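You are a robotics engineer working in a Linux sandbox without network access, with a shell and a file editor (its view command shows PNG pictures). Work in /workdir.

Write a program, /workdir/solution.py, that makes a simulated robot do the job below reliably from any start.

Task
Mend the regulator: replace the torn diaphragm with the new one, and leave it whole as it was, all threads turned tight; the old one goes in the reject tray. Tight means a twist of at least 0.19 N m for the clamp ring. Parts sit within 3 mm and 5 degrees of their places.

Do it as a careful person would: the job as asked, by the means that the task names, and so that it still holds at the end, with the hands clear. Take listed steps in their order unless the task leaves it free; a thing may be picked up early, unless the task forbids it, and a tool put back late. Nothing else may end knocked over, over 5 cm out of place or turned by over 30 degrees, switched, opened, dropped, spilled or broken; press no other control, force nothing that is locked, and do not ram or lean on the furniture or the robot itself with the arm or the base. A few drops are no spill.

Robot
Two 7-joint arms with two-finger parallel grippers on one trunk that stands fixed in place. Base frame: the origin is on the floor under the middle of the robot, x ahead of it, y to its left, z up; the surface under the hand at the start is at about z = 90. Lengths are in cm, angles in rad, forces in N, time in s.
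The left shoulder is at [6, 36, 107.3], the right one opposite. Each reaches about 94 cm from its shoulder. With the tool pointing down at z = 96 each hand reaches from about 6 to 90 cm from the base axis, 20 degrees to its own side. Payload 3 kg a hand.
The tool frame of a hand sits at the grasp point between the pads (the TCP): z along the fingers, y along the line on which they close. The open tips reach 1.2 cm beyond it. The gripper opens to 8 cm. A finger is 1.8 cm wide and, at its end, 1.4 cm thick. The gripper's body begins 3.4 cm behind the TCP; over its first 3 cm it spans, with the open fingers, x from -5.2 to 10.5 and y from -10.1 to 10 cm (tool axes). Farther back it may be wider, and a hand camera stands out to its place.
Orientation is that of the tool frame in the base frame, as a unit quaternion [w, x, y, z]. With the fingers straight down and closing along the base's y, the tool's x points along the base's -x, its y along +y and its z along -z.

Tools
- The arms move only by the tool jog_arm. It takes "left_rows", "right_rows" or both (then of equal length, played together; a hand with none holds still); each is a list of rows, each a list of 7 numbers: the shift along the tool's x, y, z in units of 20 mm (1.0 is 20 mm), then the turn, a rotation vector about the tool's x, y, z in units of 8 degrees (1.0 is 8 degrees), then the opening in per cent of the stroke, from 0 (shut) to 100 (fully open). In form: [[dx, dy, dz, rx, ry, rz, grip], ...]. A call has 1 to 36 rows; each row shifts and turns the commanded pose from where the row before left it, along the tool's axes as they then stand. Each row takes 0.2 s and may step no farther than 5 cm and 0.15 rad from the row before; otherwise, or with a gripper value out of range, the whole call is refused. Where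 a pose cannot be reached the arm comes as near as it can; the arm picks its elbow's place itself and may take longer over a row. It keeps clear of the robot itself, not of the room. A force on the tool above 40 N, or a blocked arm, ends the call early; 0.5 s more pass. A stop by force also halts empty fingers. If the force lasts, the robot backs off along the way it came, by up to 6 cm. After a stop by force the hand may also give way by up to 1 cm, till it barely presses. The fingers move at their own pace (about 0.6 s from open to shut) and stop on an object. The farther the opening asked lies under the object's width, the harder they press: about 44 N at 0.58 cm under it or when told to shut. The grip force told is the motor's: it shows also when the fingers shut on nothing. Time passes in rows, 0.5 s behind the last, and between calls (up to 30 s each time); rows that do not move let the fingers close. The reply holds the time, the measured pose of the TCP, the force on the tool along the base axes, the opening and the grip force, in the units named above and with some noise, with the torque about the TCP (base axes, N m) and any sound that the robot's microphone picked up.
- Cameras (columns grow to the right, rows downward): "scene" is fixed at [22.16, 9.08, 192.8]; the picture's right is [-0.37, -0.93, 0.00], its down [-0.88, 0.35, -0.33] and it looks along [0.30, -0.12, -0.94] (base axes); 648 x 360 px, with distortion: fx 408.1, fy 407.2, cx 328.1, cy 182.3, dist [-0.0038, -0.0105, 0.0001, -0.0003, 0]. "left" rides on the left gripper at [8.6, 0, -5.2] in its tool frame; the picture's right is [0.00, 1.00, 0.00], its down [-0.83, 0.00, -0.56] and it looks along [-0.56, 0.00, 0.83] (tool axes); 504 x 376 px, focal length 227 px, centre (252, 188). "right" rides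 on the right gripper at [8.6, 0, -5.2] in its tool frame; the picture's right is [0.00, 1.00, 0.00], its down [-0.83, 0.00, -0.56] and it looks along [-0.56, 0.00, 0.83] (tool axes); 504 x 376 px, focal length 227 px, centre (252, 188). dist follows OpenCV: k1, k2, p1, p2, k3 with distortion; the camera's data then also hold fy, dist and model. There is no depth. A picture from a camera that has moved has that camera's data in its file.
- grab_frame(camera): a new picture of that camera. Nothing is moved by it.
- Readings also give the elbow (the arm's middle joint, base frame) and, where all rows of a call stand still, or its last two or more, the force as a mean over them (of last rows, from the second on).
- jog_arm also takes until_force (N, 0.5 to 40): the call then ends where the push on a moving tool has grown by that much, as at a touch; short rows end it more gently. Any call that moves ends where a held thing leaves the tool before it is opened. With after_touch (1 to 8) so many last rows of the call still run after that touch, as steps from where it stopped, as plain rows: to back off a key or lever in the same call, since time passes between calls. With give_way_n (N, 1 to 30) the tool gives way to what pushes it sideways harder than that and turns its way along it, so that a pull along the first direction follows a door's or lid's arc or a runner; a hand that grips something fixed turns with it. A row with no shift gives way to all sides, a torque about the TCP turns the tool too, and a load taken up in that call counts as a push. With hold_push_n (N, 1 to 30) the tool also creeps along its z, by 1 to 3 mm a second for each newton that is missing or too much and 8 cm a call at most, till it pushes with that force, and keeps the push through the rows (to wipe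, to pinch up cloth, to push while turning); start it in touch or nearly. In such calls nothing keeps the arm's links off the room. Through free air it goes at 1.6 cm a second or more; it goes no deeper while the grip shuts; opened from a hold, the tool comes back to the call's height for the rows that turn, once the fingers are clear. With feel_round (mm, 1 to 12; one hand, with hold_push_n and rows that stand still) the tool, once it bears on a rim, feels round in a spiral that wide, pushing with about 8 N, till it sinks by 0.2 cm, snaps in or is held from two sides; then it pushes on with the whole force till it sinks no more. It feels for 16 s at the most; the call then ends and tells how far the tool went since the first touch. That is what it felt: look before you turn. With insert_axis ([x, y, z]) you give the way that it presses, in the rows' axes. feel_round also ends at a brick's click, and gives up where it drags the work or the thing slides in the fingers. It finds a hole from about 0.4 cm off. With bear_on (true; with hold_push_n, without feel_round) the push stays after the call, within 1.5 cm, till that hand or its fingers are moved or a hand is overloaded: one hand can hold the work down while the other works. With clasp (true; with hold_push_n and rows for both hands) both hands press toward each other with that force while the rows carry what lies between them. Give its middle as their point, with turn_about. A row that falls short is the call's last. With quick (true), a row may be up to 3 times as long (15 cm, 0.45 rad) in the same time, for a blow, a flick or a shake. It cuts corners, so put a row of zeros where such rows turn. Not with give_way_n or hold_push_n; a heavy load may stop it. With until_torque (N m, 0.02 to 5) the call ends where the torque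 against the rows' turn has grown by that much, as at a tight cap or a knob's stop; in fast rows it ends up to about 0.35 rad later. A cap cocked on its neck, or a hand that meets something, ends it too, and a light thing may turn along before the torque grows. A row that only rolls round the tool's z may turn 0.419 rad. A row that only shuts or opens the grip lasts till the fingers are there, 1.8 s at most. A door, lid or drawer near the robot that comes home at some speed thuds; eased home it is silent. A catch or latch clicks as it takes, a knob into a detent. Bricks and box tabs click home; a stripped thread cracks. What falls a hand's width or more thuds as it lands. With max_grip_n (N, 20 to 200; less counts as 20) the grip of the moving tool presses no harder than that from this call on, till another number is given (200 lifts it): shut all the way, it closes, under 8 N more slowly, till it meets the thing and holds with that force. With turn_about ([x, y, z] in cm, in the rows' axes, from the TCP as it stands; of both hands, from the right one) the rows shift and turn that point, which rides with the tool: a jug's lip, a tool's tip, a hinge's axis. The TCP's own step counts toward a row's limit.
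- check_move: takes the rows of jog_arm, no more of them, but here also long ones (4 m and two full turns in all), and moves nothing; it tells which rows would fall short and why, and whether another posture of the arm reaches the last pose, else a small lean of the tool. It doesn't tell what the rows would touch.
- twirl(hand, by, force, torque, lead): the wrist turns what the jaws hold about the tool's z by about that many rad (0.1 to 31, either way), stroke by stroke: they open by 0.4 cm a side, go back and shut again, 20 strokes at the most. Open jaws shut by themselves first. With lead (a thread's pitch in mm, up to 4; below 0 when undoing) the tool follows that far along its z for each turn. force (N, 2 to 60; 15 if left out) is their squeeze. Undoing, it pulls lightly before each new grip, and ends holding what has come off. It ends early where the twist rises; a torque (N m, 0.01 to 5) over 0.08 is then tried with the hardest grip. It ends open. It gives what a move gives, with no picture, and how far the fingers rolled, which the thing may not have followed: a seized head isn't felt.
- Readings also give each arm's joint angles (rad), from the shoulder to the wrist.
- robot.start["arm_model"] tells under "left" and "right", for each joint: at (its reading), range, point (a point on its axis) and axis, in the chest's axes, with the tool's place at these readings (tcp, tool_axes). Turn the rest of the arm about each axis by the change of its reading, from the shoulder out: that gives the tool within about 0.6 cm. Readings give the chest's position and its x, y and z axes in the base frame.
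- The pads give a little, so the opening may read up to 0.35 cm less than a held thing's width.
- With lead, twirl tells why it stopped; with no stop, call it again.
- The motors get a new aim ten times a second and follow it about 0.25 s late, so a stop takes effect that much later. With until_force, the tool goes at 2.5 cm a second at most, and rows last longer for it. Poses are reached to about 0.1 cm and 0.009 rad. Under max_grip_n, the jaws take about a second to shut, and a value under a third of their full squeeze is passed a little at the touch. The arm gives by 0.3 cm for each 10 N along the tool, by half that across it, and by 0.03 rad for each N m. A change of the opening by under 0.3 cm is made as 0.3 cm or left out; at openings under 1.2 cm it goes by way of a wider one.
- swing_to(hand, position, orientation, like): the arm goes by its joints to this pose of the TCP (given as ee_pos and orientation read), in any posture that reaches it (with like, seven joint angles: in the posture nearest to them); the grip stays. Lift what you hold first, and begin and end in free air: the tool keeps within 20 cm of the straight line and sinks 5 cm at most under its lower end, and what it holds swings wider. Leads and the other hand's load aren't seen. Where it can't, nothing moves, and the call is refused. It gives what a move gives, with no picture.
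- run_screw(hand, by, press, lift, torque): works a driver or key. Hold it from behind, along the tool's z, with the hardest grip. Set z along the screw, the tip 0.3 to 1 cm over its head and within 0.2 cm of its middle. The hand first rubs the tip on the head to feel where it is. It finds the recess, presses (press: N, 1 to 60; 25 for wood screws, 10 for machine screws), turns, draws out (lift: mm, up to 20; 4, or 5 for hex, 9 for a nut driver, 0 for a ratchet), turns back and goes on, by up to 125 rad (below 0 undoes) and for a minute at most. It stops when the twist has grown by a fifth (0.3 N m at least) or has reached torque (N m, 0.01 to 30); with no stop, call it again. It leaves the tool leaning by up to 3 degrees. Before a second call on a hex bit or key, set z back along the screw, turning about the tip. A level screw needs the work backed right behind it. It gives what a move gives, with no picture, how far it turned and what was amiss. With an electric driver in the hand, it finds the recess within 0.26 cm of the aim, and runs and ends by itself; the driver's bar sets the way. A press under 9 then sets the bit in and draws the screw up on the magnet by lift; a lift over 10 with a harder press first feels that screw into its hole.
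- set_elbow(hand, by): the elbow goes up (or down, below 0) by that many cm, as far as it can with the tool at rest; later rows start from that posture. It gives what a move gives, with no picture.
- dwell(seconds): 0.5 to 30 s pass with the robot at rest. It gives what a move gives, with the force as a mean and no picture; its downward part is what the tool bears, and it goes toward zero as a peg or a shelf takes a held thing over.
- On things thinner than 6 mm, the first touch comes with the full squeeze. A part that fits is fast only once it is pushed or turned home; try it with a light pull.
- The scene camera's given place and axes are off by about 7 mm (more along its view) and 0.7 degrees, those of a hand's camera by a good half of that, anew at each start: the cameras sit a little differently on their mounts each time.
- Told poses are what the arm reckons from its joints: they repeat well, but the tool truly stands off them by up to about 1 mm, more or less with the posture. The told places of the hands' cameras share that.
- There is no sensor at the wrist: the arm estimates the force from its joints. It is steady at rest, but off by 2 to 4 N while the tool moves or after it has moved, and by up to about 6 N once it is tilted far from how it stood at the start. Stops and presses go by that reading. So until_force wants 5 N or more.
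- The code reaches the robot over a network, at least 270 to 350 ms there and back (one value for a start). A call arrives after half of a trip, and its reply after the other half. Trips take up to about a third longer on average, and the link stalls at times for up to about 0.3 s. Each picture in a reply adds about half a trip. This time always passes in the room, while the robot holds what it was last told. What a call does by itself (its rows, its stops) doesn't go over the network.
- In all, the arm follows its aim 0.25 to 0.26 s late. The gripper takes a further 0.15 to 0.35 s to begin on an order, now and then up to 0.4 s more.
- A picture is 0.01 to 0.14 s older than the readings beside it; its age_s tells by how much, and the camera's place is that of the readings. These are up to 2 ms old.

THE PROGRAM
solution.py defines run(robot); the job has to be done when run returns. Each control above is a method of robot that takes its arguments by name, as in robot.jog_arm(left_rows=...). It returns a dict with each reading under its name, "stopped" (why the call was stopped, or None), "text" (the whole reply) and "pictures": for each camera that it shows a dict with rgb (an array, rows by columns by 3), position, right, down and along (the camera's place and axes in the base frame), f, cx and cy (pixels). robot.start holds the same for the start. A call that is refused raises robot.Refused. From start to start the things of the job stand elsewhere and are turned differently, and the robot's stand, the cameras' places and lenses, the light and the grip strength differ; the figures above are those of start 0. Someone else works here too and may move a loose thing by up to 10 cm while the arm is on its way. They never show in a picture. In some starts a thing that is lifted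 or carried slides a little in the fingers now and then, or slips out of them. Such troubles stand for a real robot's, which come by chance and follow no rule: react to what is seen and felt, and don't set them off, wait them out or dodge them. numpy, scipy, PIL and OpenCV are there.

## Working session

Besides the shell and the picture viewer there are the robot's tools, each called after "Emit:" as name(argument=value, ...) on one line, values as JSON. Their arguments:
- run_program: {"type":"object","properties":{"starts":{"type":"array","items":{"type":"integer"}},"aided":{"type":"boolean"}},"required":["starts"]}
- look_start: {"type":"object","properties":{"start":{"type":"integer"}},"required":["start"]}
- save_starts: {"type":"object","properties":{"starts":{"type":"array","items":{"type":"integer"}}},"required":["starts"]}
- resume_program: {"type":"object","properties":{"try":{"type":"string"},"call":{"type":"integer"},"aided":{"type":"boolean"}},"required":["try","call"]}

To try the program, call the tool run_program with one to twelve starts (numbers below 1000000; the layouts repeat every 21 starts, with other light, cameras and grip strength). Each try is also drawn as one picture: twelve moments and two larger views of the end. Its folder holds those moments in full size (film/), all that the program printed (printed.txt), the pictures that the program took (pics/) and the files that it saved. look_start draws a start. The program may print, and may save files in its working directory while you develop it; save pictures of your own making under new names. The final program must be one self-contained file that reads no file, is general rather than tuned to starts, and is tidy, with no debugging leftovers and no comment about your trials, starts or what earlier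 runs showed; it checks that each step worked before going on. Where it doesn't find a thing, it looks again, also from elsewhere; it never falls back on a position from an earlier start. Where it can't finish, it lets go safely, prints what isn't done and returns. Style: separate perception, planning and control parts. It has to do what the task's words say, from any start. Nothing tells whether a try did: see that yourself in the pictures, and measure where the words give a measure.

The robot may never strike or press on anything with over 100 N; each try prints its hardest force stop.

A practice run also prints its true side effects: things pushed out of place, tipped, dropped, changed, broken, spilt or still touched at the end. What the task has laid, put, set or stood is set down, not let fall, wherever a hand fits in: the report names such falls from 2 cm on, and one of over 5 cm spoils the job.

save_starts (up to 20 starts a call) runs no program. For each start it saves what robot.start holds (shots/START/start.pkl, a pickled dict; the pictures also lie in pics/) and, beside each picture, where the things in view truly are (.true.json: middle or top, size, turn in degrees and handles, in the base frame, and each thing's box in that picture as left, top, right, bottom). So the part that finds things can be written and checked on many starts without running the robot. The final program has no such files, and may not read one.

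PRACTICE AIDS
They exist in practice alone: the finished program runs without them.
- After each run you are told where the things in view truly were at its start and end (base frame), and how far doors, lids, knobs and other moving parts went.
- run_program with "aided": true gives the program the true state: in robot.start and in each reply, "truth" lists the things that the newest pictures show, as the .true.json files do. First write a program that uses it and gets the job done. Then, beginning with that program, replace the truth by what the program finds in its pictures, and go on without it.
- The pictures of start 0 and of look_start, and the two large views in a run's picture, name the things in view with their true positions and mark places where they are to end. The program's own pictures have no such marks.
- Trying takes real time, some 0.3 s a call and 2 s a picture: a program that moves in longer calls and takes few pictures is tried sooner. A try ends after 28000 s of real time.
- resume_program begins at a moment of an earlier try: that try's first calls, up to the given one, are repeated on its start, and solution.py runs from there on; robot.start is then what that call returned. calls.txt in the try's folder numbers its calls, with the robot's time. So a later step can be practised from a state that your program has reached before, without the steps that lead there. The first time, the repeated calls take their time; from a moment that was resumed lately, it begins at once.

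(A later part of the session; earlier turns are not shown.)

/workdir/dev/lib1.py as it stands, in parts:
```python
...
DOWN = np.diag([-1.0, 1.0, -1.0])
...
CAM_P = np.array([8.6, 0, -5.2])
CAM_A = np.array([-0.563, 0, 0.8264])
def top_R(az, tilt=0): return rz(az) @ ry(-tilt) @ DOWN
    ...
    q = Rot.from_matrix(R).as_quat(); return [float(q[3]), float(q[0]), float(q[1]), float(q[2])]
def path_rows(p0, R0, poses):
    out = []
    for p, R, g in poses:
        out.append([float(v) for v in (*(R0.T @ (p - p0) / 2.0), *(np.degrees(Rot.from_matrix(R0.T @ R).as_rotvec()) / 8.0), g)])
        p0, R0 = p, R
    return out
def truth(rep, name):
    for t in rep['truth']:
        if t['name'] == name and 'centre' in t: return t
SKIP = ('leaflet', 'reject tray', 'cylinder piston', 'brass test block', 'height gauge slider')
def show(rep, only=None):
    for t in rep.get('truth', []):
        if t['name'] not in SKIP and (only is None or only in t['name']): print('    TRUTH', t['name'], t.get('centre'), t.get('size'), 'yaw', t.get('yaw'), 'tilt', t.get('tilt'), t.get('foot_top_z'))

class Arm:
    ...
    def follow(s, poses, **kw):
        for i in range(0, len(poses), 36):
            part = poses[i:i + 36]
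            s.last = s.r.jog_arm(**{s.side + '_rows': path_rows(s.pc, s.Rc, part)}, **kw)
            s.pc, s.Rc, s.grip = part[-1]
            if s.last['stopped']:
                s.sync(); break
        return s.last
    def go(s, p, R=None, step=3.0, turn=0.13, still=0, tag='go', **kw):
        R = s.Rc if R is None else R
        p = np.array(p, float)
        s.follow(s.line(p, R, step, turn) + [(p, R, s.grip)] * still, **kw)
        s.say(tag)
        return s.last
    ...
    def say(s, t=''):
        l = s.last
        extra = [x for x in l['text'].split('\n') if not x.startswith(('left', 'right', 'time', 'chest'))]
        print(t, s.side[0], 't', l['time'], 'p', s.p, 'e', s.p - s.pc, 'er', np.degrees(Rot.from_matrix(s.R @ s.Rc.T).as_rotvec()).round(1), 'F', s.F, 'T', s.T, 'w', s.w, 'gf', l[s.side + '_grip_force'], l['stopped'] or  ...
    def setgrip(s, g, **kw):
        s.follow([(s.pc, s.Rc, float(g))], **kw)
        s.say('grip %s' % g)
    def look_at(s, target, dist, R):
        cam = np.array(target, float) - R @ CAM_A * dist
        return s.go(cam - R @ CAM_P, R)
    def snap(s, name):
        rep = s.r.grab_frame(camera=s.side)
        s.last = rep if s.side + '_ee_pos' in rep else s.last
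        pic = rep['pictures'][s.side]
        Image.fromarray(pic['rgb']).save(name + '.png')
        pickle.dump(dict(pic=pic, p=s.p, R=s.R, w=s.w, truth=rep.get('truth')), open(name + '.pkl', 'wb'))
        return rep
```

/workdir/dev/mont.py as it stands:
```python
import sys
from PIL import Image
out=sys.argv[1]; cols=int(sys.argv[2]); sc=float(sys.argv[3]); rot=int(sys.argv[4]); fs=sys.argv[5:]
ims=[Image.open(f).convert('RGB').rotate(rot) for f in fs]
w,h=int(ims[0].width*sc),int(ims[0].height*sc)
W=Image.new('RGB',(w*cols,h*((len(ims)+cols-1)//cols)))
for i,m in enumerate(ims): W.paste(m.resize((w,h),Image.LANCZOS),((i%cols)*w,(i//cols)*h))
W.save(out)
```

View /tmp/m.png

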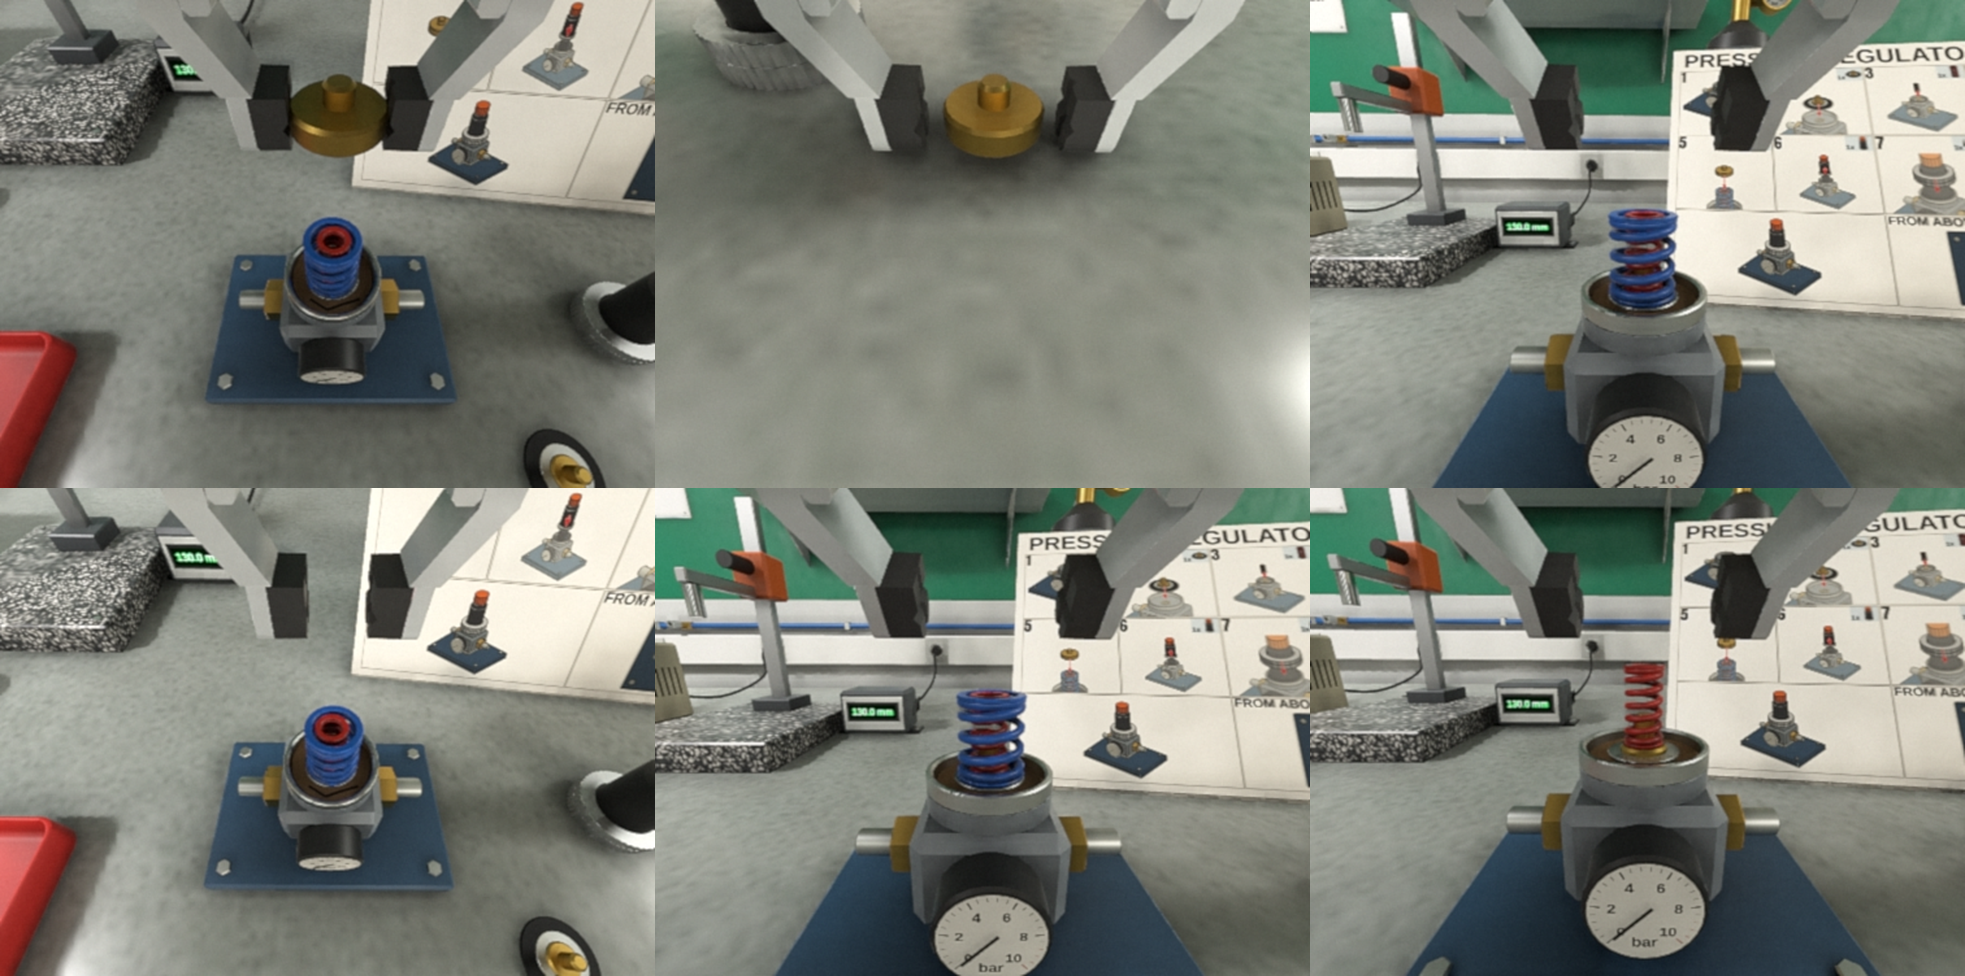

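```bash
cd /workdir; grep -E "t (62[0-9]|65[0-9])\." runs/009_start0/printed.txt | cut -c1-150; ls runs/009_start0/film;  python3 dev/mont.py /tmp/m.png 2 1.3 180 runs/009_start0/{thin_put,torn_put,torn_held,empty1}.png
```

```text
go r t 621.3 p [ 66.17 -34.05  94.04] e [ 0.17 -0.05  0.54] er [-0.  -0.3 -0. ] F [-4.1 -0.4 11.7] T [-0.08  0.11  0.24] w 2.63 gf 17.9  
go r t 622.9 p [ 66.18 -34.05  94.02] e [ 0.18 -0.05  1.49] er [ 0.  -0.6 -0. ] F [-9.8 -1.6 28.9] T [-0.1   0.16  0.24] w 2.63 gf 17.3  
grip 50 r t 625.2 p [ 66.3  -34.08  94.01] e [ 0.3  -0.08  1.48] er [ 0.  -0.6 -0. ] F [ 0.8 -1.2  0.5] T [0.02 0.14 0.24] w 4.03 gf 0.1  
go r t 628.2 p [ 66.04 -34.04 107.97] e [ 0.04 -0.04 -0.03] er [ 0.2 -0.2 -0.1] F [ 0.4 -1.3  0.8] T [ 0.16 -0.03  0.06] w 4.03 gf 0.0  
go r t 650.4 p [ 60.07  -3.03 107.97] e [ 0.07 -0.03 -0.03] er [-0.1 -0.2  0.1] F [-1.4 -0.9 -0.5] T [ 0.02 -0.03  0.08] w 1.52 gf 18.5  
go r t 654.2 p [ 54.02 -25.07 107.91] e [ 0.02 -0.07 -0.09] er [-0.1 -0.2  0.1] F [-0.2  1.  -0.2] T [-0.15  0.13 -0.01] w 1.52 gf 18.1  
go r t 656.9 p [ 54.23 -25.    93.76] e [0. 0. 0.] er [0. 0. 0.] F [0.  1.1 3.5] T [-0.25 -0.2   0.05] w 1.52 gf 18.6 stopped in row 8 (right hand): t
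go r t 659.0 p [ 54.41 -24.96  93.54] e [0.41 0.04 1.41] er [ 0.6 -2.6 -0.1] F [ 1.2 -3.1 26.2] T [ 0.05 -1.16  0.07] w 1.52 gf 18.3  ['stops so far: 
00_234s.png
01_263s.png
02_279s.png
03_312s.png
04_360s.png
05_401s.png
06_427s.png
07_476s.png
08_537s.png
09_596s.png
10_628s.png
11_675s.png
```

View /tmp/m.png

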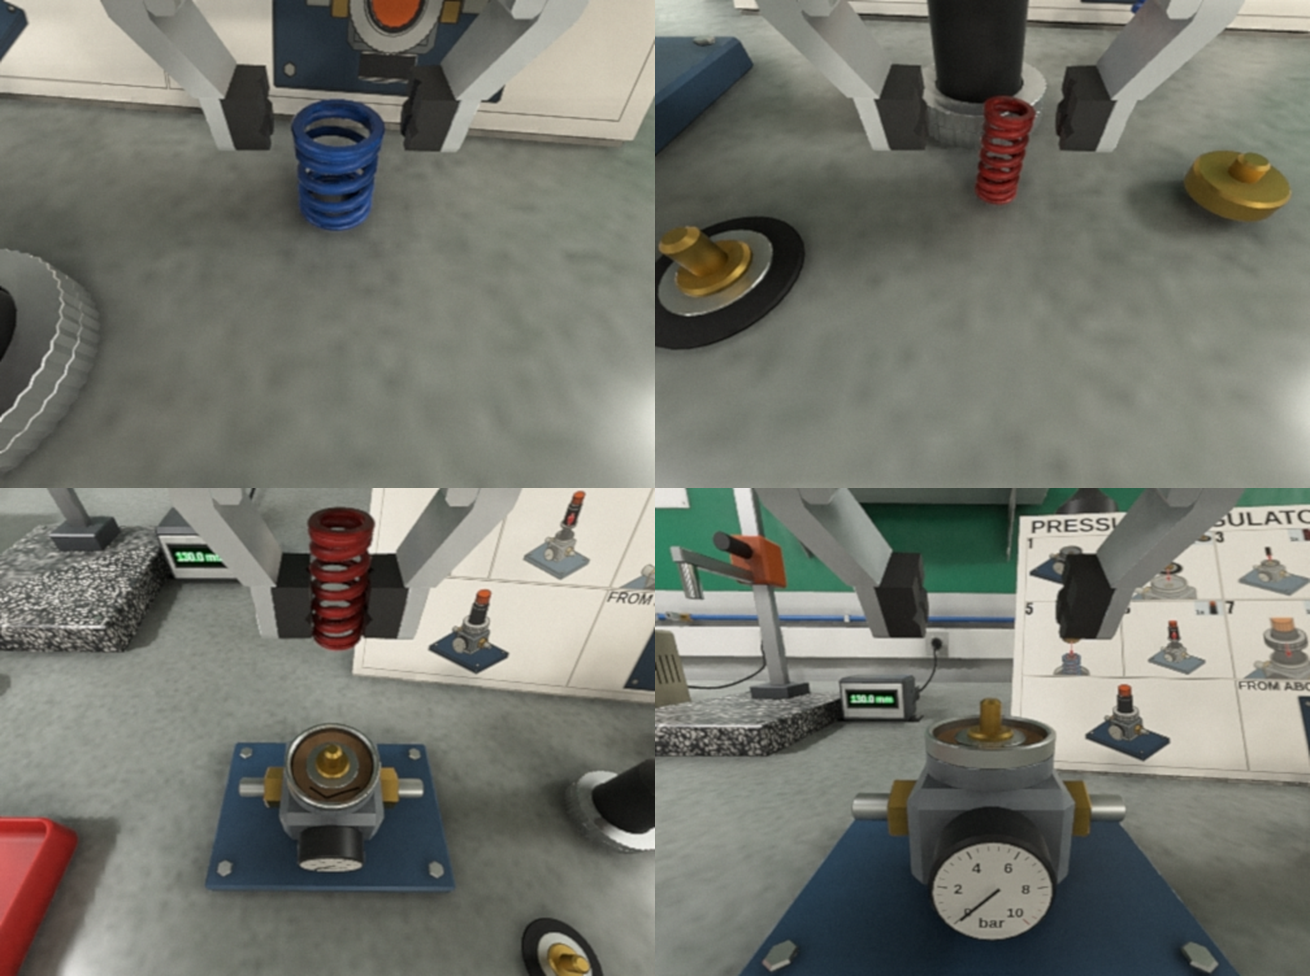

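```bash
cd /workdir; grep -E "t (57[0-9]|60[5-9]|61[0-9])\." runs/009_start0/printed.txt | cut -c1-150; grep -nE " (570|571|572)\.[0-9] s" runs/009_start0/calls.txt; python3 - <<'EOF'
from PIL import Image
a=Image.open('runs/005_start0/r0.png').rotate(180).crop((100,60,320,280)).resize((660,660),Image.LANCZOS)
b=Image.open('shots/4/pics/000_scene.png').crop((240,0,420,180)).resize((660,660),Image.LANCZOS)
W=Image.new('RGB',(1320,660));W.paste(a,(0,0));W.paste(b,(660,0));W.save('/tmp/m.png')
EOF
```

```text
go r t 570.4 p [ 59.95  -3.01 107.87] e [-0.05 -0.01 -0.13] er [ 0.2 -0.3  0.1] F [-2.  -0.5  0.3] T [-0.05 -0.2   0.31] w 4.0 gf 0.1  
go r t 572.2 p [ 59.95  -3.02 100.46] e [-0.05 -0.02 -0.04] er [ 0.2 -0.5  0. ] F [-0.8  0.4  0.1] T [-0.08  0.12  0.3 ] w 4.0 gf 0.0  
grip 0 r t 574.3 p [ 59.96  -3.03 100.44] e [-0.04 -0.03 -0.06] er [ 0.1 -0.5  0. ] F [-0.7  0.  -0.2] T [-0.07  0.13  0.3 ] w 2.66 gf 17.2  
go r t 576.7 p [ 59.93  -3.05 105.49] e [-0.07 -0.05 -0.01] er [ 0.1 -0.5  0. ] F [ 0.4  2.8 -0.9] T [-0.38  0.08  0.04] w 2.7 gf 19.1  
go r t 578.1 p [ 59.94  -3.05 108.02] e [0. 0. 0.] er [0. 0. 0.] F [-1.  -0.3 -1.6] T [-0.16 -0.07  0.06] w 2.29 gf 0.1 stopped in row 2 (right hand):
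go r t 606.2 p [ 59.94  -3.01 108.07] e [-0.06 -0.01  0.07] er [-0.1  0.1 -0.1] F [-1.4 -1.2 -1.4] T [-0.01 -0.23  0.09] w 4.0 gf 0.0  
go r t 608.0 p [ 59.97  -3.01 100.81] e [-0.03 -0.01  0.11] er [-0.1 -0.  -0.2] F [-1.1 -0.7 -1.4] T [-0.02 -0.09  0.11] w 4.0 gf 0.1  
grip 0 r t 609.9 p [ 59.97  -3.01 100.77] e [-0.03 -0.01  0.07] er [-0.1 -0.  -0.2] F [-0.8 -0.7 -1.5] T [-0.04 -0.07  0.14] w 2.66 gf 17.4  
go r t 612.4 p [ 59.98  -3.02 105.69] e [-0.02 -0.02 -0.01] er [-0.1 -0.1 -0.2] F [-1.7 -0.9  0.3] T [ 0.07 -0.15 -0.01] w 2.63 gf 20.8  
go r t 613.6 p [ 59.95  -3.03 108.  ] e [-0.05 -0.03  0.  ] er [-0.1 -0.  -0.2] F [-1.3  0.1 -1.5] T [-0.03 -0.18 -0.04] w 2.63 gf 20.8  
go r t 618.2 p [ 66.14 -34.1  107.95] e [ 0.14 -0.1  -0.05] er [ 0.1  0.  -0.1] F [-0.2 -1.6  0.2] T [ 0.12 -0.08  0.1 ] w 2.63 gf 20.7  
210:210 570.4 s jog_arm
211:211 572.2 s jog_arm
```

View /tmp/m.png

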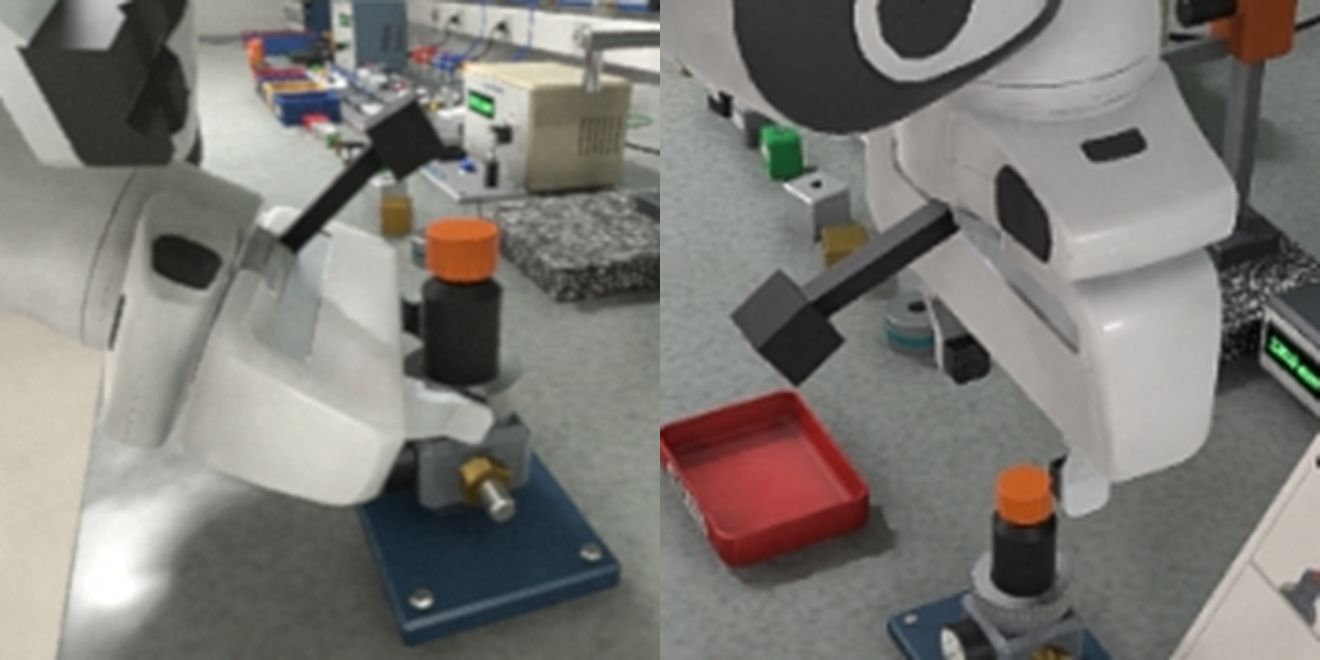

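```bash
cd /workdir; python3 - <<'EOF'
s=open('dev/lib1.py').read()
old=s[s.index("def path_rows"):s.index("def truth")]
new='''def path_rows(p0, R0, poses):
    out = []
    for p, R, g in poses:
        d = np.round(R0.T @ (p - p0), 2)
        rv = np.round(Rot.from_matrix(R0.T @ R).as_rotvec(), 4)
        out.append([float(v) for v in (*(d / 2.0), *(np.degrees(rv) / 8.0), g)])
        p0, R0 = p0 + R0 @ d, R0 @ Rot.from_rotvec(rv).as_matrix()
    return out, p0, R0
'''
s=s.replace(old,new)
s=s.replace("""            s.last = s.r.jog_arm(**{s.side + '_rows': path_rows(s.pc, s.Rc, part)}, **kw)
            s.pc, s.Rc, s.grip = part[-1]
""","""            rows, s.pc, s.Rc = path_rows(s.pc, s.Rc, part)
            s.last = s.r.jog_arm(**{s.side + '_rows': rows}, **kw)
            s.grip = part[-1][2]
""")
s=s.replace("('left', 'right', 'time', 'chest'))]","('left', 'right', 'time', 'chest', 'stop'))]")
s=s.replace("'height gauge slider')","'height gauge slider', 'first cupboard right door')")
open('dev/lib1.py','w').write(s)
EOF
cat > dev/e7.py <<'EOF'
def run(robot):
    b = Arm(robot, 'right')
    b.pc, b.Rc, b.grip = np.array([60, -3, 108.]), DOWN, 50
    for force in (45, 20, 45, 20):
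        b.go([60, -3, 100.5], step=1.5)
        b.setgrip(0, max_grip_n=force)
        for z in (101.5, 103, 105.5, 108, 108):
            b.go([60, -3, z], step=1)
            rep = b.snap('x'); t = truth(rep, 'wide spring')
            print('   foot below tcp', b.p[2] - t['foot_top_z'][0], t['centre'], t['tilt'])
        b.go([60, -3, 98 + b.p[2] - t['foot_top_z'][0] + 0.1], step=0.7)
        b.setgrip(50)
EOF
cat dev/lib1.py dev/e7.py > solution.py
```

```text
(no output)
```

Emit:
resume_program(try="009_start0", call=210, aided=true)

```text
start 0: the program ran to its end; ended at 638 s after 56 calls; force stops 0; side effects: none; picture: runs/010_start0/film.png
truly, at the start (base frame, cm): new diaphragm middle [50.9, -16.9, 90.9], turned 58.0 degrees; regulator bonnet middle [60.0, -3.0, 102.0], turned -90.0 degrees; clamp ring middle [60.0, -3.0, 98.4], turned -90.0 degrees; reject tray top [53.0, 22.0, 90.4], turned -90.0 degrees; height gauge slider middle [95.1, 30.0, 112.7], slid to 0.0 (shut 0.0, open 12.9); leaflet middle [81.6, -27.4, 103.3], turned -97.0 degrees; reject tray middle [53.0, 22.0, 91.5], turned -90.0 degrees; cylinder piston middle [71.0, 34.0, 91.5], turned -90.0 degrees; brass test block middle [70.0, 45.0, 91.8], turned -110.0 degrees
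truly, at the end (base frame, cm): new diaphragm middle [50.9, -16.9, 90.9], turned 58.0 degrees; thin spring middle [60.0, -3.1, 99.8], turned -90.0 degrees; wide spring middle [60.0, -3.0, 99.7], turned -90.0 degrees; spring plate middle [53.9, -33.0, 91.0], turned -89.0 degrees; regulator bonnet middle [60.0, -25.0, 94.1], turned -97.0 degrees; clamp ring middle [60.0, -24.9, 90.7], turned -50.0 degrees; torn diaphragm middle [60.0, -3.1, 98.5], turned -90.0 degrees; reject tray top [53.0, 22.0, 90.4], turned -90.0 degrees; reject tray middle [53.0, 22.0, 91.5], turned -90.0 degrees; leaflet middle [81.6, -27.4, 103.3], turned -97.0 degrees; cylinder piston middle [71.0, 34.0, 91.5], turned -90.0 degrees; brass test block middle [70.0, 45.0, 91.8], turned -110.0 degrees
truly, parts that move: height gauge slider slides from 0 (shut) to 129 (open) mm: 0 at the start, 0 to 0 on the way, 0 at the end; first cupboard right door turns from 0 (shut) to 100 (open) degrees: 0 at the start, 0 to 0 on the way, 0 at the end
1.4] T [-0.17 -0.17  0.13] w 2.7 gf 44.2  
   foot below tcp 2.3799999999999955 [60.0, -3.0, 102.2] 0
go r t 612.1 p [ 59.94  -3.06 105.42] e [-0.06 -0.06 -0.08] er [ 0.1 -0.5  0. ] F [-0.6 -1.1  0.1] T [-0.02 -0.08 -0.02] w 2.7 gf 44.1  
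   foot below tcp 2.4200000000000017 [60.0, -3.0, 104.7] 0
go r t 614.2 p [ 59.96  -3.01 107.9 ] e [-0.04 -0.01 -0.1 ] er [ 0.1 -0.5  0. ] F [ 0.6 -0.9 -0.2] T [-0.01 -0.05  0.  ] w 2.7 gf 43.3  
   foot below tcp 2.4000000000000057 [60.0, -3.0, 107.2] 0
go r t 615.9 p [ 59.95  -3.03 107.95] e [-0.05 -0.03 -0.05] er [ 0.1 -0.5  0. ] F [ 0.3 -0.9 -0.3] T [ 0.01 -0.11 -0.05] w 2.7 gf 43.5  
   foot below tcp 2.450000000000003 [60.0, -3.0, 107.2] 0
go r t 619.5 p [ 59.97  -3.   100.52] e [-0.03  0.   -0.03] er [ 0.1 -0.5  0. ] F [-0.6  0.8  2.1] T [-0.25 -0.05  0.12] w 2.7 gf 43.9  
grip 50 r t 621.0 p [ 59.97  -3.01 100.42] e [-0.03 -0.01 -0.13] er [ 0.1 -0.5  0. ] F [-1.1 -0.1  0.7] T [-0.06 -0.12  0.13] w 4.0 gf 0.0  
go r t 622.0 p [ 59.97  -3.01 100.43] e [-0.03 -0.01 -0.07] er [ 0.1 -0.5  0. ] F [-1.1 -0.1  0.7] T [-0.06 -0.12  0.14] w 4.0 gf 0.0  
grip 0 r t 623.9 p [ 59.97  -3.01 100.41] e [-0.03 -0.01 -0.09] er [ 0.1 -0.5  0. ] F [-1.1 -0.1  0.7] T [-0.06 -0.11  0.13] w 2.7 gf 17.9  
go r t 625.1 p [ 59.98  -3.01 101.43] e [-0.02 -0.01 -0.07] er [ 0.1 -0.5  0. ] F [-0.3 -1.2 -0.3] T [ 0.12 -0.07 -0.11] w 2.7 gf 17.6  
   foot below tcp 2.430000000000007 [60.0, -3.0, 100.7] 0
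go r t 627.0 p [ 59.95  -3.01 102.91] e [-0.05 -0.01 -0.09] er [ 0.1 -0.5  0. ] F [-1.5 -0.3 -1.4] T [ 0.06 -0.32 -0.04] w 2.7 gf 17.6  
   foot below tcp 2.4099999999999966 [60.0, -3.0, 102.2] 0
go r t 629.0 p [ 59.96  -3.   105.43] e [-0.04  0.   -0.07] er [ 0.1 -0.5  0. ] F [-0.1 -1.5 -0.6] T [ 0.16 -0.14  0.02] w 2.7 gf 17.7  
   foot below tcp 2.430000000000007 [59.9, -3.0, 104.7] 0
go r t 631.1 p [ 59.95  -3.01 107.94] e [-0.05 -0.01 -0.06] er [ 0.1 -0.5  0. ] F [ 0.7 -0.5 -2.3] T [-0.07  0.01  0.09] w 2.7 gf 17.5  
   foot below tcp 2.4399999999999977 [59.9, -3.0, 107.2] 0
go r t 632.8 p [ 59.95  -3.01 107.92] e [-0.05 -0.01 -0.08] er [ 0.1 -0.5  0. ] F [ 0.7 -0.4 -2.2] T [-0.08  0.01  0.1 ] w 2.7 gf 17.3  
   foot below tcp 2.4200000000000017 [59.9, -3.0, 107.2] 0
go r t 636.4 p [ 59.97  -3.02 100.38] e [-0.03 -0.02 -0.14] er [ 0.1 -0.5  0. ] F [ 0.1 -0.1  0.8] T [-0.01 -0.12  0.22] w 2.7 gf 17.6  
grip 50 r t 637.7 p [ 59.97  -3.02 100.4 ] e [-0.03 -0.02 -0.12] er [ 0.1 -0.5  0. ] F [ 0.1 -0.1  1. ] T [ 0.   -0.12  0.23] w 4.0 gf 0.1
```

```bash
cd /workdir; cut -c1-150 runs/010_start0/printed.txt | head -30
```

```text
go r t 572.2 p [ 59.97  -3.05 100.39] e [-0.03 -0.05 -0.11] er [ 0.1 -0.5  0. ] F [-0.9  0.1  0.4] T [-0.06  0.09  0.31] w 4.0 gf 0.0  
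grip 0 r t 573.7 p [ 59.97  -3.07 100.4 ] e [-0.03 -0.07 -0.1 ] er [ 0.1 -0.5  0. ] F [-0.5  0.   0.2] T [-0.05  0.13  0.3 ] w 2.63 gf 43.8  
go r t 574.8 p [ 59.97  -3.06 101.39] e [-0.03 -0.06 -0.11] er [ 0.1 -0.5  0. ] F [-0.5 -0.3 -1. ] T [-0.11  0.08  0.13] w 2.63 gf 43.3  
   foot below tcp 2.3900000000000006 [60.0, -3.0, 100.7] 1
go r t 576.6 p [ 59.95  -3.07 102.87] e [-0.05 -0.07 -0.13] er [ 0.1 -0.5  0. ] F [ 0.   0.5 -1.1] T [-0.12  0.1   0.03] w 2.7 gf 44.0  
   foot below tcp 2.3700000000000045 [60.0, -3.0, 102.2] 1
go r t 578.7 p [ 59.97  -3.06 105.48] e [-0.03 -0.06 -0.02] er [ 0.1 -0.5  0. ] F [ 1.4 -1.1 -2.3] T [-0.03  0.12  0.01] w 2.7 gf 43.8  
   foot below tcp 2.3800000000000097 [60.0, -3.0, 104.8] 1
go r t 580.8 p [ 59.95  -3.07 107.93] e [-0.05 -0.07 -0.07] er [ 0.2 -0.5  0. ] F [-0.3 -1.8 -1. ] T [ 0.   -0.1   0.04] w 2.7 gf 43.9  
   foot below tcp 2.430000000000007 [60.0, -3.0, 107.2] 0
go r t 582.4 p [ 59.94  -3.06 107.91] e [-0.06 -0.06 -0.09] er [ 0.1 -0.5  0. ] F [-0.4 -1.9 -1. ] T [ 0.01 -0.11  0.04] w 2.7 gf 43.9  
   foot below tcp 2.4099999999999966 [60.0, -3.0, 107.2] 0
go r t 586.1 p [ 59.96  -3.06 100.39] e [-0.04 -0.06 -0.12] er [ 0.1 -0.5  0. ] F [-0.4 -0.7 -0.7] T [-0.07 -0.11  0.26] w 2.7 gf 44.2  
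grip 50 r t 587.3 p [ 59.96  -3.06 100.4 ] e [-0.04 -0.06 -0.11] er [ 0.1 -0.5  0. ] F [-0.4 -0.8 -0.5] T [-0.06 -0.12  0.27] w 4.0 gf 0.1  
go r t 588.4 p [ 59.96  -3.06 100.4 ] e [-0.04 -0.06 -0.1 ] er [ 0.1 -0.5  0. ] F [-0.3 -0.7 -0.5] T [-0.06 -0.11  0.27] w 4.0 gf 0.1  
grip 0 r t 590.4 p [ 59.96  -3.06 100.39] e [-0.04 -0.06 -0.11] er [ 0.1 -0.5  0. ] F [-0.2 -0.9 -0.7] T [-0.05 -0.1   0.25] w 2.7 gf 17.4  
go r t 591.7 p [ 59.97  -3.03 101.45] e [-0.03 -0.03 -0.05] er [ 0.1 -0.5  0. ] F [-0.3  1.9  1.5] T [-0.32 -0.05  0.11] w 2.7 gf 17.6  
   foot below tcp 2.450000000000003 [60.0, -3.0, 100.7] 0
go r t 593.5 p [ 59.97  -3.05 102.92] e [-0.03 -0.05 -0.08] er [ 0.1 -0.5  0. ] F [-0.6 -1.4 -2.8] T [ 0.12 -0.11  0.04] w 2.7 gf 18.4  
   foot below tcp 2.4200000000000017 [60.0, -3.0, 102.2] 0
go r t 595.6 p [ 59.97  -3.07 105.46] e [-0.03 -0.07 -0.04] er [ 0.1 -0.5  0. ] F [-1.4  0.8 -0.9] T [-0.05 -0.18  0.04] w 2.7 gf 17.3  
   foot below tcp 2.4599999999999937 [60.0, -3.0, 104.7] 0
go r t 597.7 p [ 59.93  -3.06 107.94] e [-0.07 -0.06 -0.06] er [ 0.1 -0.5  0. ] F [-0.2  0.1 -1.6] T [ 0.04 -0.12  0.  ] w 2.7 gf 17.3  
   foot below tcp 2.4399999999999977 [60.0, -3.1, 107.2] 0
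go r t 599.3 p [ 59.93  -3.06 107.92] e [-0.07 -0.06 -0.08] er [ 0.1 -0.5  0. ] F [-0.2  0.1 -1.4] T [ 0.02 -0.12  0.  ] w 2.7 gf 17.3  
   foot below tcp 2.4200000000000017 [60.0, -3.1, 107.2] 0
go r t 603.0 p [ 59.96  -3.06 100.4 ] e [-0.04 -0.06 -0.12] er [ 0.1 -0.5  0. ] F [-1.3 -0.1 -0.7] T [-0.04 -0.15  0.14] w 2.7 gf 17.3  
grip 50 r t 604.4 p [ 59.96  -3.06 100.44] e [-0.04 -0.06 -0.08] er [ 0.1 -0.5  0. ] F [-1.2 -0.1 -0.4] T [-0.05 -0.14  0.14] w 4.0 gf 0.1  
go r t 605.5 p [ 59.96  -3.06 100.44] e [-0.04 -0.06 -0.06] er [ 0.1 -0.5  0. ] F [-1.3 -0.1 -0.3] T [-0.04 -0.14  0.14] w 4.0 gf 0.1  
grip 0 r t 606.9 p [ 59.96  -3.06 100.42] e [-0.04 -0.06 -0.08] er [ 0.1 -0.5  0. ] F [-1.3 -0.1 -0.4] T [-0.04 -0.15  0.14] w 2.7 gf 44.4  
```

```bash
cd /workdir; tail -1 runs/010_start0/calls.txt; cat >> dev/lib1.py <<'EOF'

def views(b, name, c, vs=((0, 0, 13), (0, 40, 13)), up=108):
    for i, (az, tilt, d) in enumerate(vs):
        R = top_R(az, tilt)
        p = np.array(c) - R @ CAM_A * d - R @ CAM_P
        b.go([p[0], p[1], up], R)
        b.go(p, R)
        rep = b.snap('%s%d' % (name, i))
        b.go([p[0], p[1], up], R)
    show(rep)
def pick(b, xy, z, up=108, R=DOWN):
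    b.go([*xy, up], R)
    b.go([*xy, z], R, step=1.5)
    b.setgrip(0, max_grip_n=200)
    b.go([*xy, z + 3], step=0.7)
    b.go([*xy, up], step=1.5)
def put(b, xy, z, up=108, g=55, R=DOWN):
    b.go([*xy, up], R, step=2)
    b.go([*xy, z + 2], step=2)
    b.go([*xy, z], step=0.3, until_force=7)
    b.setgrip(g)
    show(b.snap('x'))
    b.go([*xy, up], step=2)
EOF
cat > dev/e8.py <<'EOF'
def run(robot):
    a = Arm(robot, 'left'); b = Arm(robot, 'right')
    b.go([60, -3, 108], DOWN)
    pick(b, (60, -3), 100.6); put(b, (60, -42), 92.6)
    pick(b, (60, -3), 100.7); put(b, (52, -42), 92.5)
    views(b, 'torn', [60, -3, 98.5], ((0, 0, 11), (0, 30, 12)))
    pick(b, (60, -3), 99.7)
    b.snap('torn_held')
    # show the underside to the other camera
    b.go([55, -8, 112])
    a.look_at([55, -8, 110], 16, top_R(-70, 60)); a.snap('torn_under')
    a.go([45, 35, 125], DOWN)
    put(b, (48, -10), 92.1, R=top_R(90))
    views(b, 'empty', [60, -3, 98], ((0, -15, 12), (0, 0, 11), (0, 30, 12)))
    pick(b, (53.9, -33), 91.4)
    b.go([55, -8, 112])
    a.look_at([55, -8, 111.5], 14, top_R(-70, 60)); a.snap('plate_under')
    a.go([45, 35, 125], DOWN)
    put(b, (53.9, -33), 91.4, g=100)
    pick(b, (60, -25), 95.3, up=115)
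    b.go([55, -8, 125])
    a.look_at([55, -8, 120], 16, top_R(-70, 80)); a.snap('bonnet_under')
    a.go([45, 35, 125], DOWN)
    put(b, (60, -25), 95.3, up=115, g=100)
EOF
cat dev/lib1.py dev/e8.py > solution.py
```

```text
266 637.7 s jog_arm
```

Emit:
resume_program(try="010_start0", call=266, aided=true)

```text
start 0: the program ran to its end; ended at 818 s after 89 calls; force stops 0; side effects: none; picture: runs/011_start0/film.png
truly, at the start (base frame, cm): new diaphragm middle [50.9, -16.9, 90.9], turned 58.0 degrees; regulator bonnet middle [60.0, -3.0, 102.0], turned -90.0 degrees; clamp ring middle [60.0, -3.0, 98.4], turned -90.0 degrees; reject tray top [53.0, 22.0, 90.4], turned -90.0 degrees; height gauge slider middle [95.1, 30.0, 112.7], slid to 0.0 (shut 0.0, open 12.9); leaflet middle [81.6, -27.4, 103.3], turned -97.0 degrees; reject tray middle [53.0, 22.0, 91.5], turned -90.0 degrees; cylinder piston middle [71.0, 34.0, 91.5], turned -90.0 degrees; brass test block middle [70.0, 45.0, 91.8], turned -110.0 degrees
truly, at the end (base frame, cm): new diaphragm middle [50.9, -16.9, 90.9], turned 58.0 degrees; thin spring middle [51.9, -42.0, 91.6], turned -90.0 degrees; wide spring middle [59.8, -42.1, 91.7], turned -90.0 degrees; spring plate middle [53.9, -33.0, 91.0], turned -89.0 degrees; regulator bonnet middle [60.0, -25.0, 94.1], turned -97.0 degrees; clamp ring middle [60.0, -25.0, 90.7], turned -50.0 degrees; torn diaphragm middle [48.0, -10.0, 90.9], turned 0.0 degrees; reject tray top [53.0, 22.0, 90.4], turned -90.0 degrees; leaflet middle [81.6, -27.4, 103.3], turned -97.0 degrees; reject tray middle [53.0, 22.0, 91.5], turned -90.0 degrees; cylinder piston middle [71.0, 34.0, 91.5], turned -90.0 degrees; brass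 test block middle [70.0, 45.0, 91.8], turned -110.0 degrees; nitrogen bottle valve wheel middle [100.0, -18.0, 130.4], turned to 0.0 degrees (shut 0.0, open 180.0)
truly, parts that move: height gauge slider slides from 0 (shut) to 129 (open) mm: 0 at the start, 0 to 0 on the way, 0 at the end; first cupboard right door turns from 0 (shut) to 100 (open) degrees: 0 at the start, 0 to 0 on the way, 0 at the end; nitrogen bottle valve wheel turns from 0 (shut) to 180 (open) degrees: 0 at the start, 0 to 0 on the way, 0 at the end
2.7, 2.0] yaw -89.0 tilt 0 [90.0, 92.0]
    TRUTH regulator bonnet [60.0, -25.0, 94.1] [4.5, 4.5, 8.3] yaw -97.0 tilt 0 [90.0, 98.3]
    TRUTH clamp ring [60.0, -24.9, 90.7] [6.0, 6.0, 1.5] yaw -50.0 tilt 0 [90.0, 91.5]
go r t 782.1 p [ 53.79 -33.   108.06] e [-0.11 -0.    0.06] er [-0.2  0.3 -0.2] F [-0.6 -1.   0.4] T [ 0.1  -0.09  0.16] w 7.99 gf 0.1  
go r t 784.0 p [ 59.98 -24.98 115.02] e [-0.02  0.02  0.02] er [-0.2  0.5 -0.3] F [-1.1 -1.8 -0.6] T [ 0.07 -0.08  0.01] w 7.99 gf 0.0  
go r t 787.6 p [ 59.9  -25.02  95.33] e [-0.1  -0.02  0.03] er [-0.2  0.5 -0.3] F [ 0.1 -0.1  1.5] T [-0.09  0.08  0.22] w 7.99 gf 0.0  
grip 0 r t 789.7 p [ 59.89 -25.01  95.29] e [-0.11 -0.01 -0.01] er [-0.2  0.3 -0.3] F [-0.4 -0.3  0.8] T [-0.02  0.03  0.23] w 3.7 gf 44.2  
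go r t 791.5 p [ 59.88 -25.05  98.33] e [-0.12 -0.05  0.03] er [-0.2  0.3 -0.3] F [-2.2 -0.8 -0.4] T [ 0.07 -0.17  0.2 ] w 3.7 gf 44.5  
go r t 794.8 p [ 59.98 -25.05 114.97] e [-0.02 -0.05 -0.03] er [-0.2  0.3 -0.3] F [-0.4 -1.8 -1.4] T [ 0.11 -0.07 -0.06] w 3.7 gf 44.0  
go r t 797.0 p [ 55.07  -7.94 124.95] e [ 0.07  0.06 -0.05] er [-0.3  0.5 -0.3] F [-0.3 -1.2 -1.2] T [-0.03 -0.15  0.17] w 3.7 gf 43.6  
go l t 800.7 p [ 52.37  -0.5  121.03] e [0.1  0.01 0.04] er [ 0.1 -0.2  0.1] F [ 1.3  1.9 -1.5] T [-0.35  0.03 -0.57] w 7.99 gf 0.0  
go l t 804.9 p [ 45.02  35.04 124.95] e [ 0.02  0.04 -0.05] er [ 0.2 -0.2  0.3] F [ 0.7  0.  -0.5] T [0.05 0.07 0.07] w 7.99 gf 0.1  
go r t 808.0 p [ 59.96 -25.   115.05] e [-0.04 -0.    0.05] er [-0.2  0.3 -0.3] F [ 0.9 -0.3 -0.6] T [-0.1   0.04  0.14] w 3.7 gf 44.3  
go r t 810.6 p [ 59.91 -25.04  97.36] e [-0.09 -0.04  0.06] er [-0.2  0.3 -0.3] F [-0.2  0.3 -2.2] T [-0.08 -0.04  0.07] w 3.7 gf 43.7  
go r t 812.9 p [ 59.9  -25.04  95.34] e [-0.1  -0.04  0.04] er [-0.2  0.3 -0.3] F [-0.5 -0.7  1.1] T [-0.04  0.12  0.09] w 3.7 gf 44.1  
grip 100 r t 814.9 p [ 59.89 -25.04  95.3 ] e [-0.11 -0.04  0.  ] er [-0.2  0.3 -0.3] F [-0.6 -0.7  1.7] T [-0.05  0.11  0.08] w 7.96 gf 0.0  
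    TRUTH new diaphragm [50.9, -16.9, 90.9] [4.4, 4.4, 1.9] yaw 58.0 tilt 0 [90.0, 91.9]
    TRUTH spring plate [53.9, -33.0, 91.0] [2.7, 2.7, 2.0] yaw -89.0 tilt 0 [90.0, 92.0]
    TRUTH regulator bonnet [60.0, -25.0, 94.1] [4.5, 4.5, 8.3] yaw -97.0 tilt 0 [90.0, 98.3]
    TRUTH clamp ring [60.0, -25.0, 90.7] [6.0, 6.0, 1.5] yaw -50.0 tilt 0 [90.0, 91.5]
go r t 818.3 p [ 60.   -25.04 115.  ] e [-0.   -0.04  0.  ] er [-0.2  0.3 -0.3] F [-1.2  1.5 -1.9] T [-0.13 -0.13  0.01] w 7.96 gf 0.0
```

```bash
cd /workdir; python3 - <<'EOF'
from PIL import Image
fs='torn0 torn_under empty0 empty2 plate_under bonnet_under'.split()
W=Image.new('RGB',(600*3,600*2))
for i,f in enumerate(fs):
    W.paste(Image.open(f'runs/011_start0/{f}.png').rotate(180).crop((177,113,327,263)).resize((600,600),Image.BICUBIC),((i%3)*600,(i//3)*600))
W.save('/tmp/m.png')
EOF
```

```text
(no output)
```

View /tmp/m.png

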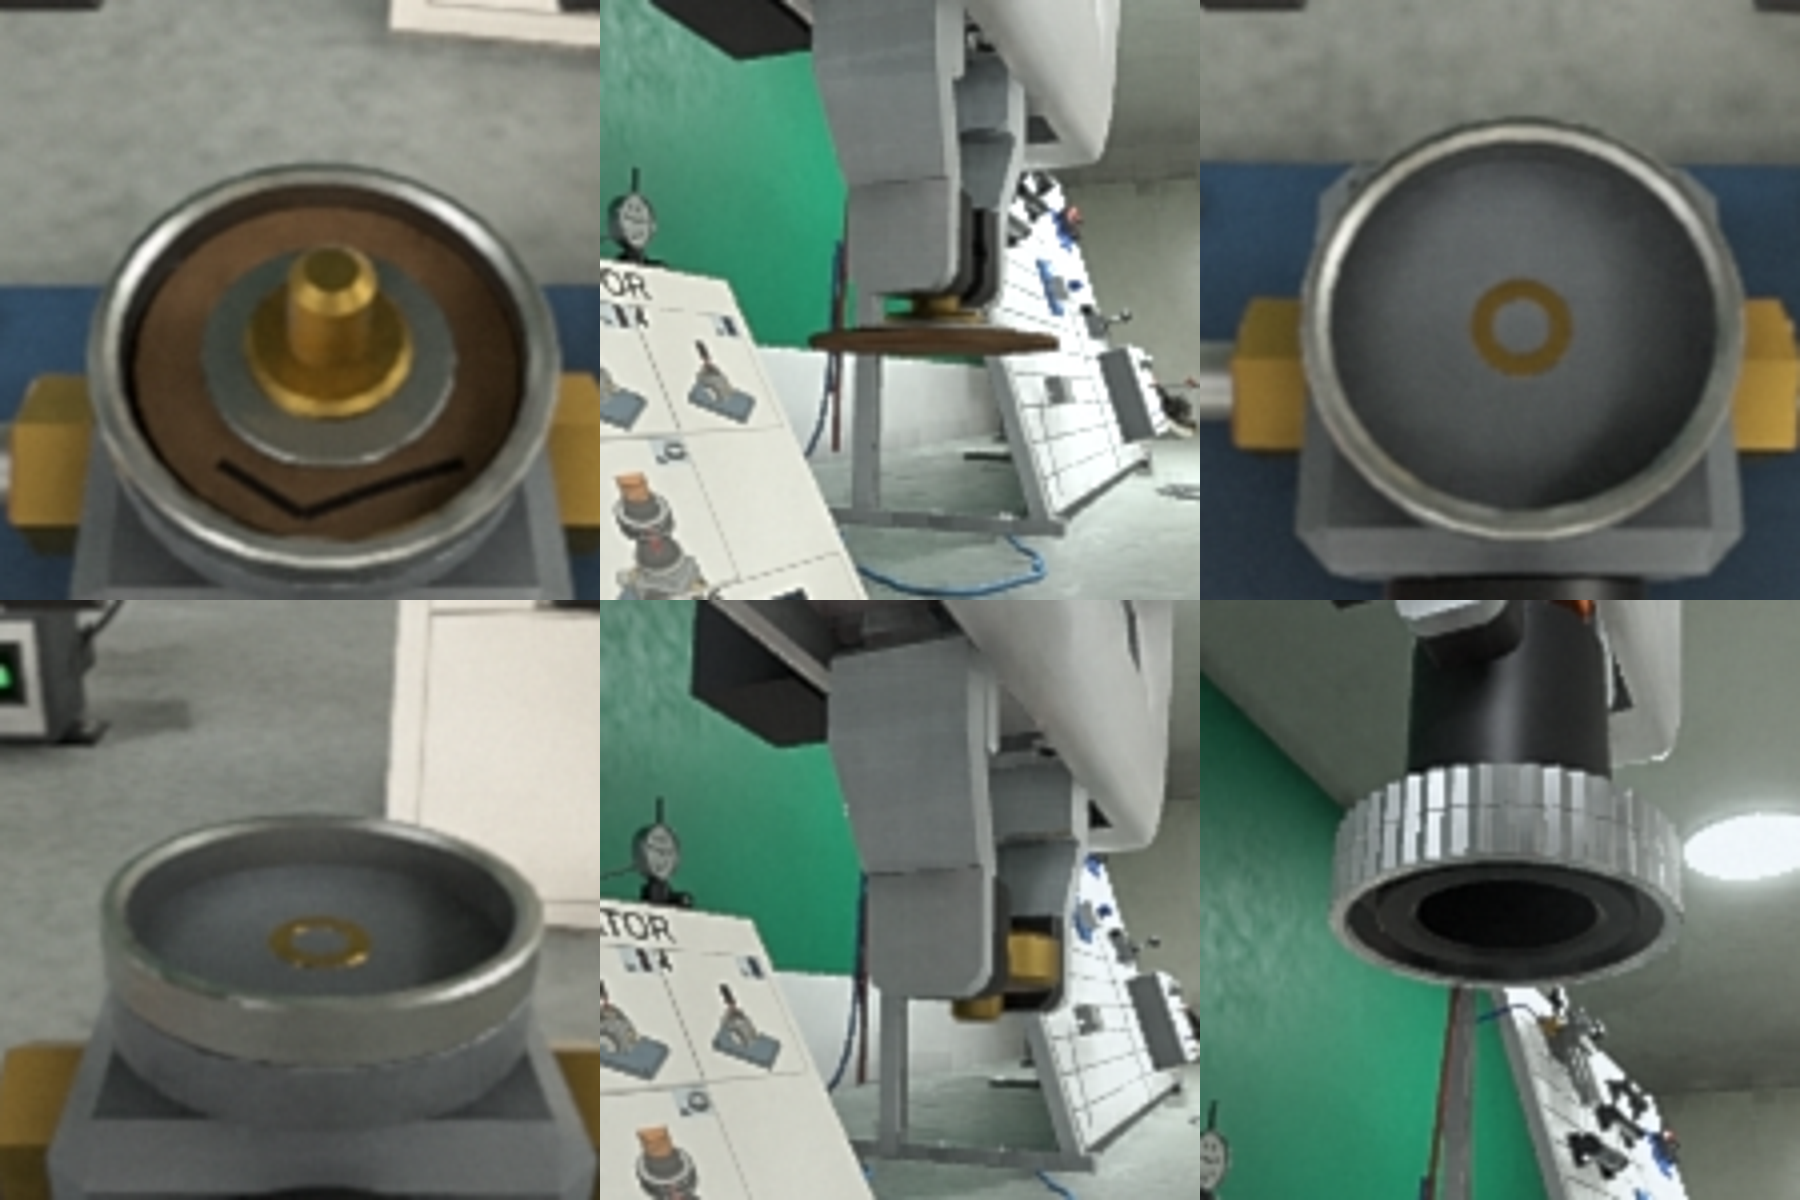

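```bash
cd /workdir; tail -1 runs/011_start0/calls.txt; cat > dev/e9.py <<'EOF'
def run(robot):
    a = Arm(robot, 'left'); b = Arm(robot, 'right')
    say = Arm.say
    Arm.say = lambda s, t='': None
    def trial(name, z, offs, rise, up=108, g=55):
        b.go([60, -3, up], DOWN, step=2)
        t = truth(b.snap('x'), name); hold = np.array(t['centre'][:2]) - b.p[:2]
        print(name, 'hold', hold, b.p[2] - t['foot_top_z'][0])
        for o in offs:
            b.go([60 + o[0], -3 + o[1], z + rise], step=2)
            b.go([60 + o[0], -3 + o[1], z - 0.05], step=0.25, until_force=7)
            say(b, '  off %s left %.2f' % (o, b.p[2] - z))
            if o != (0, 0): b.go([60 + o[0], -3 + o[1], z + rise], step=0.7)
        b.setgrip(g)
        b.go([60, -3, up], step=1.5)
        show(b.snap('x'))
    b.setgrip(45)
    pick(b, (50.9, -16.9), 92.05)
    trial('new diaphragm', 99.65, [(0.15, 0), (0, 0.25), (0, 0)], 1.3, g=40)
    pick(b, (51.9, -42), 92.4)
    trial('thin spring', 100.6, [(0.12, 0), (0, 0.2), (0, -0.3), (0, 0)], 1.8)
    pick(b, (59.8, -42.1), 92.6)
    trial('wide spring', 100.6, [(0.15, 0), (0, 0.27), (0, 0)], 3.9)
    pick(b, (53.9, -33), 91.4)
    trial('spring plate', 102.2, [(0.12, 0), (0, 0.2), (0, -0.3), (0, 0)], 1.1, g=100)
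    pick(b, (60, -25), 95.3, up=113)
    trial('regulator bonnet', 103.1, [(0.12, 0), (0, 0.22), (0, 0)], 5.6, up=113, g=100)
EOF
cat dev/lib1.py dev/e9.py > solution.py
```

```text
355 818.3 s jog_arm
```

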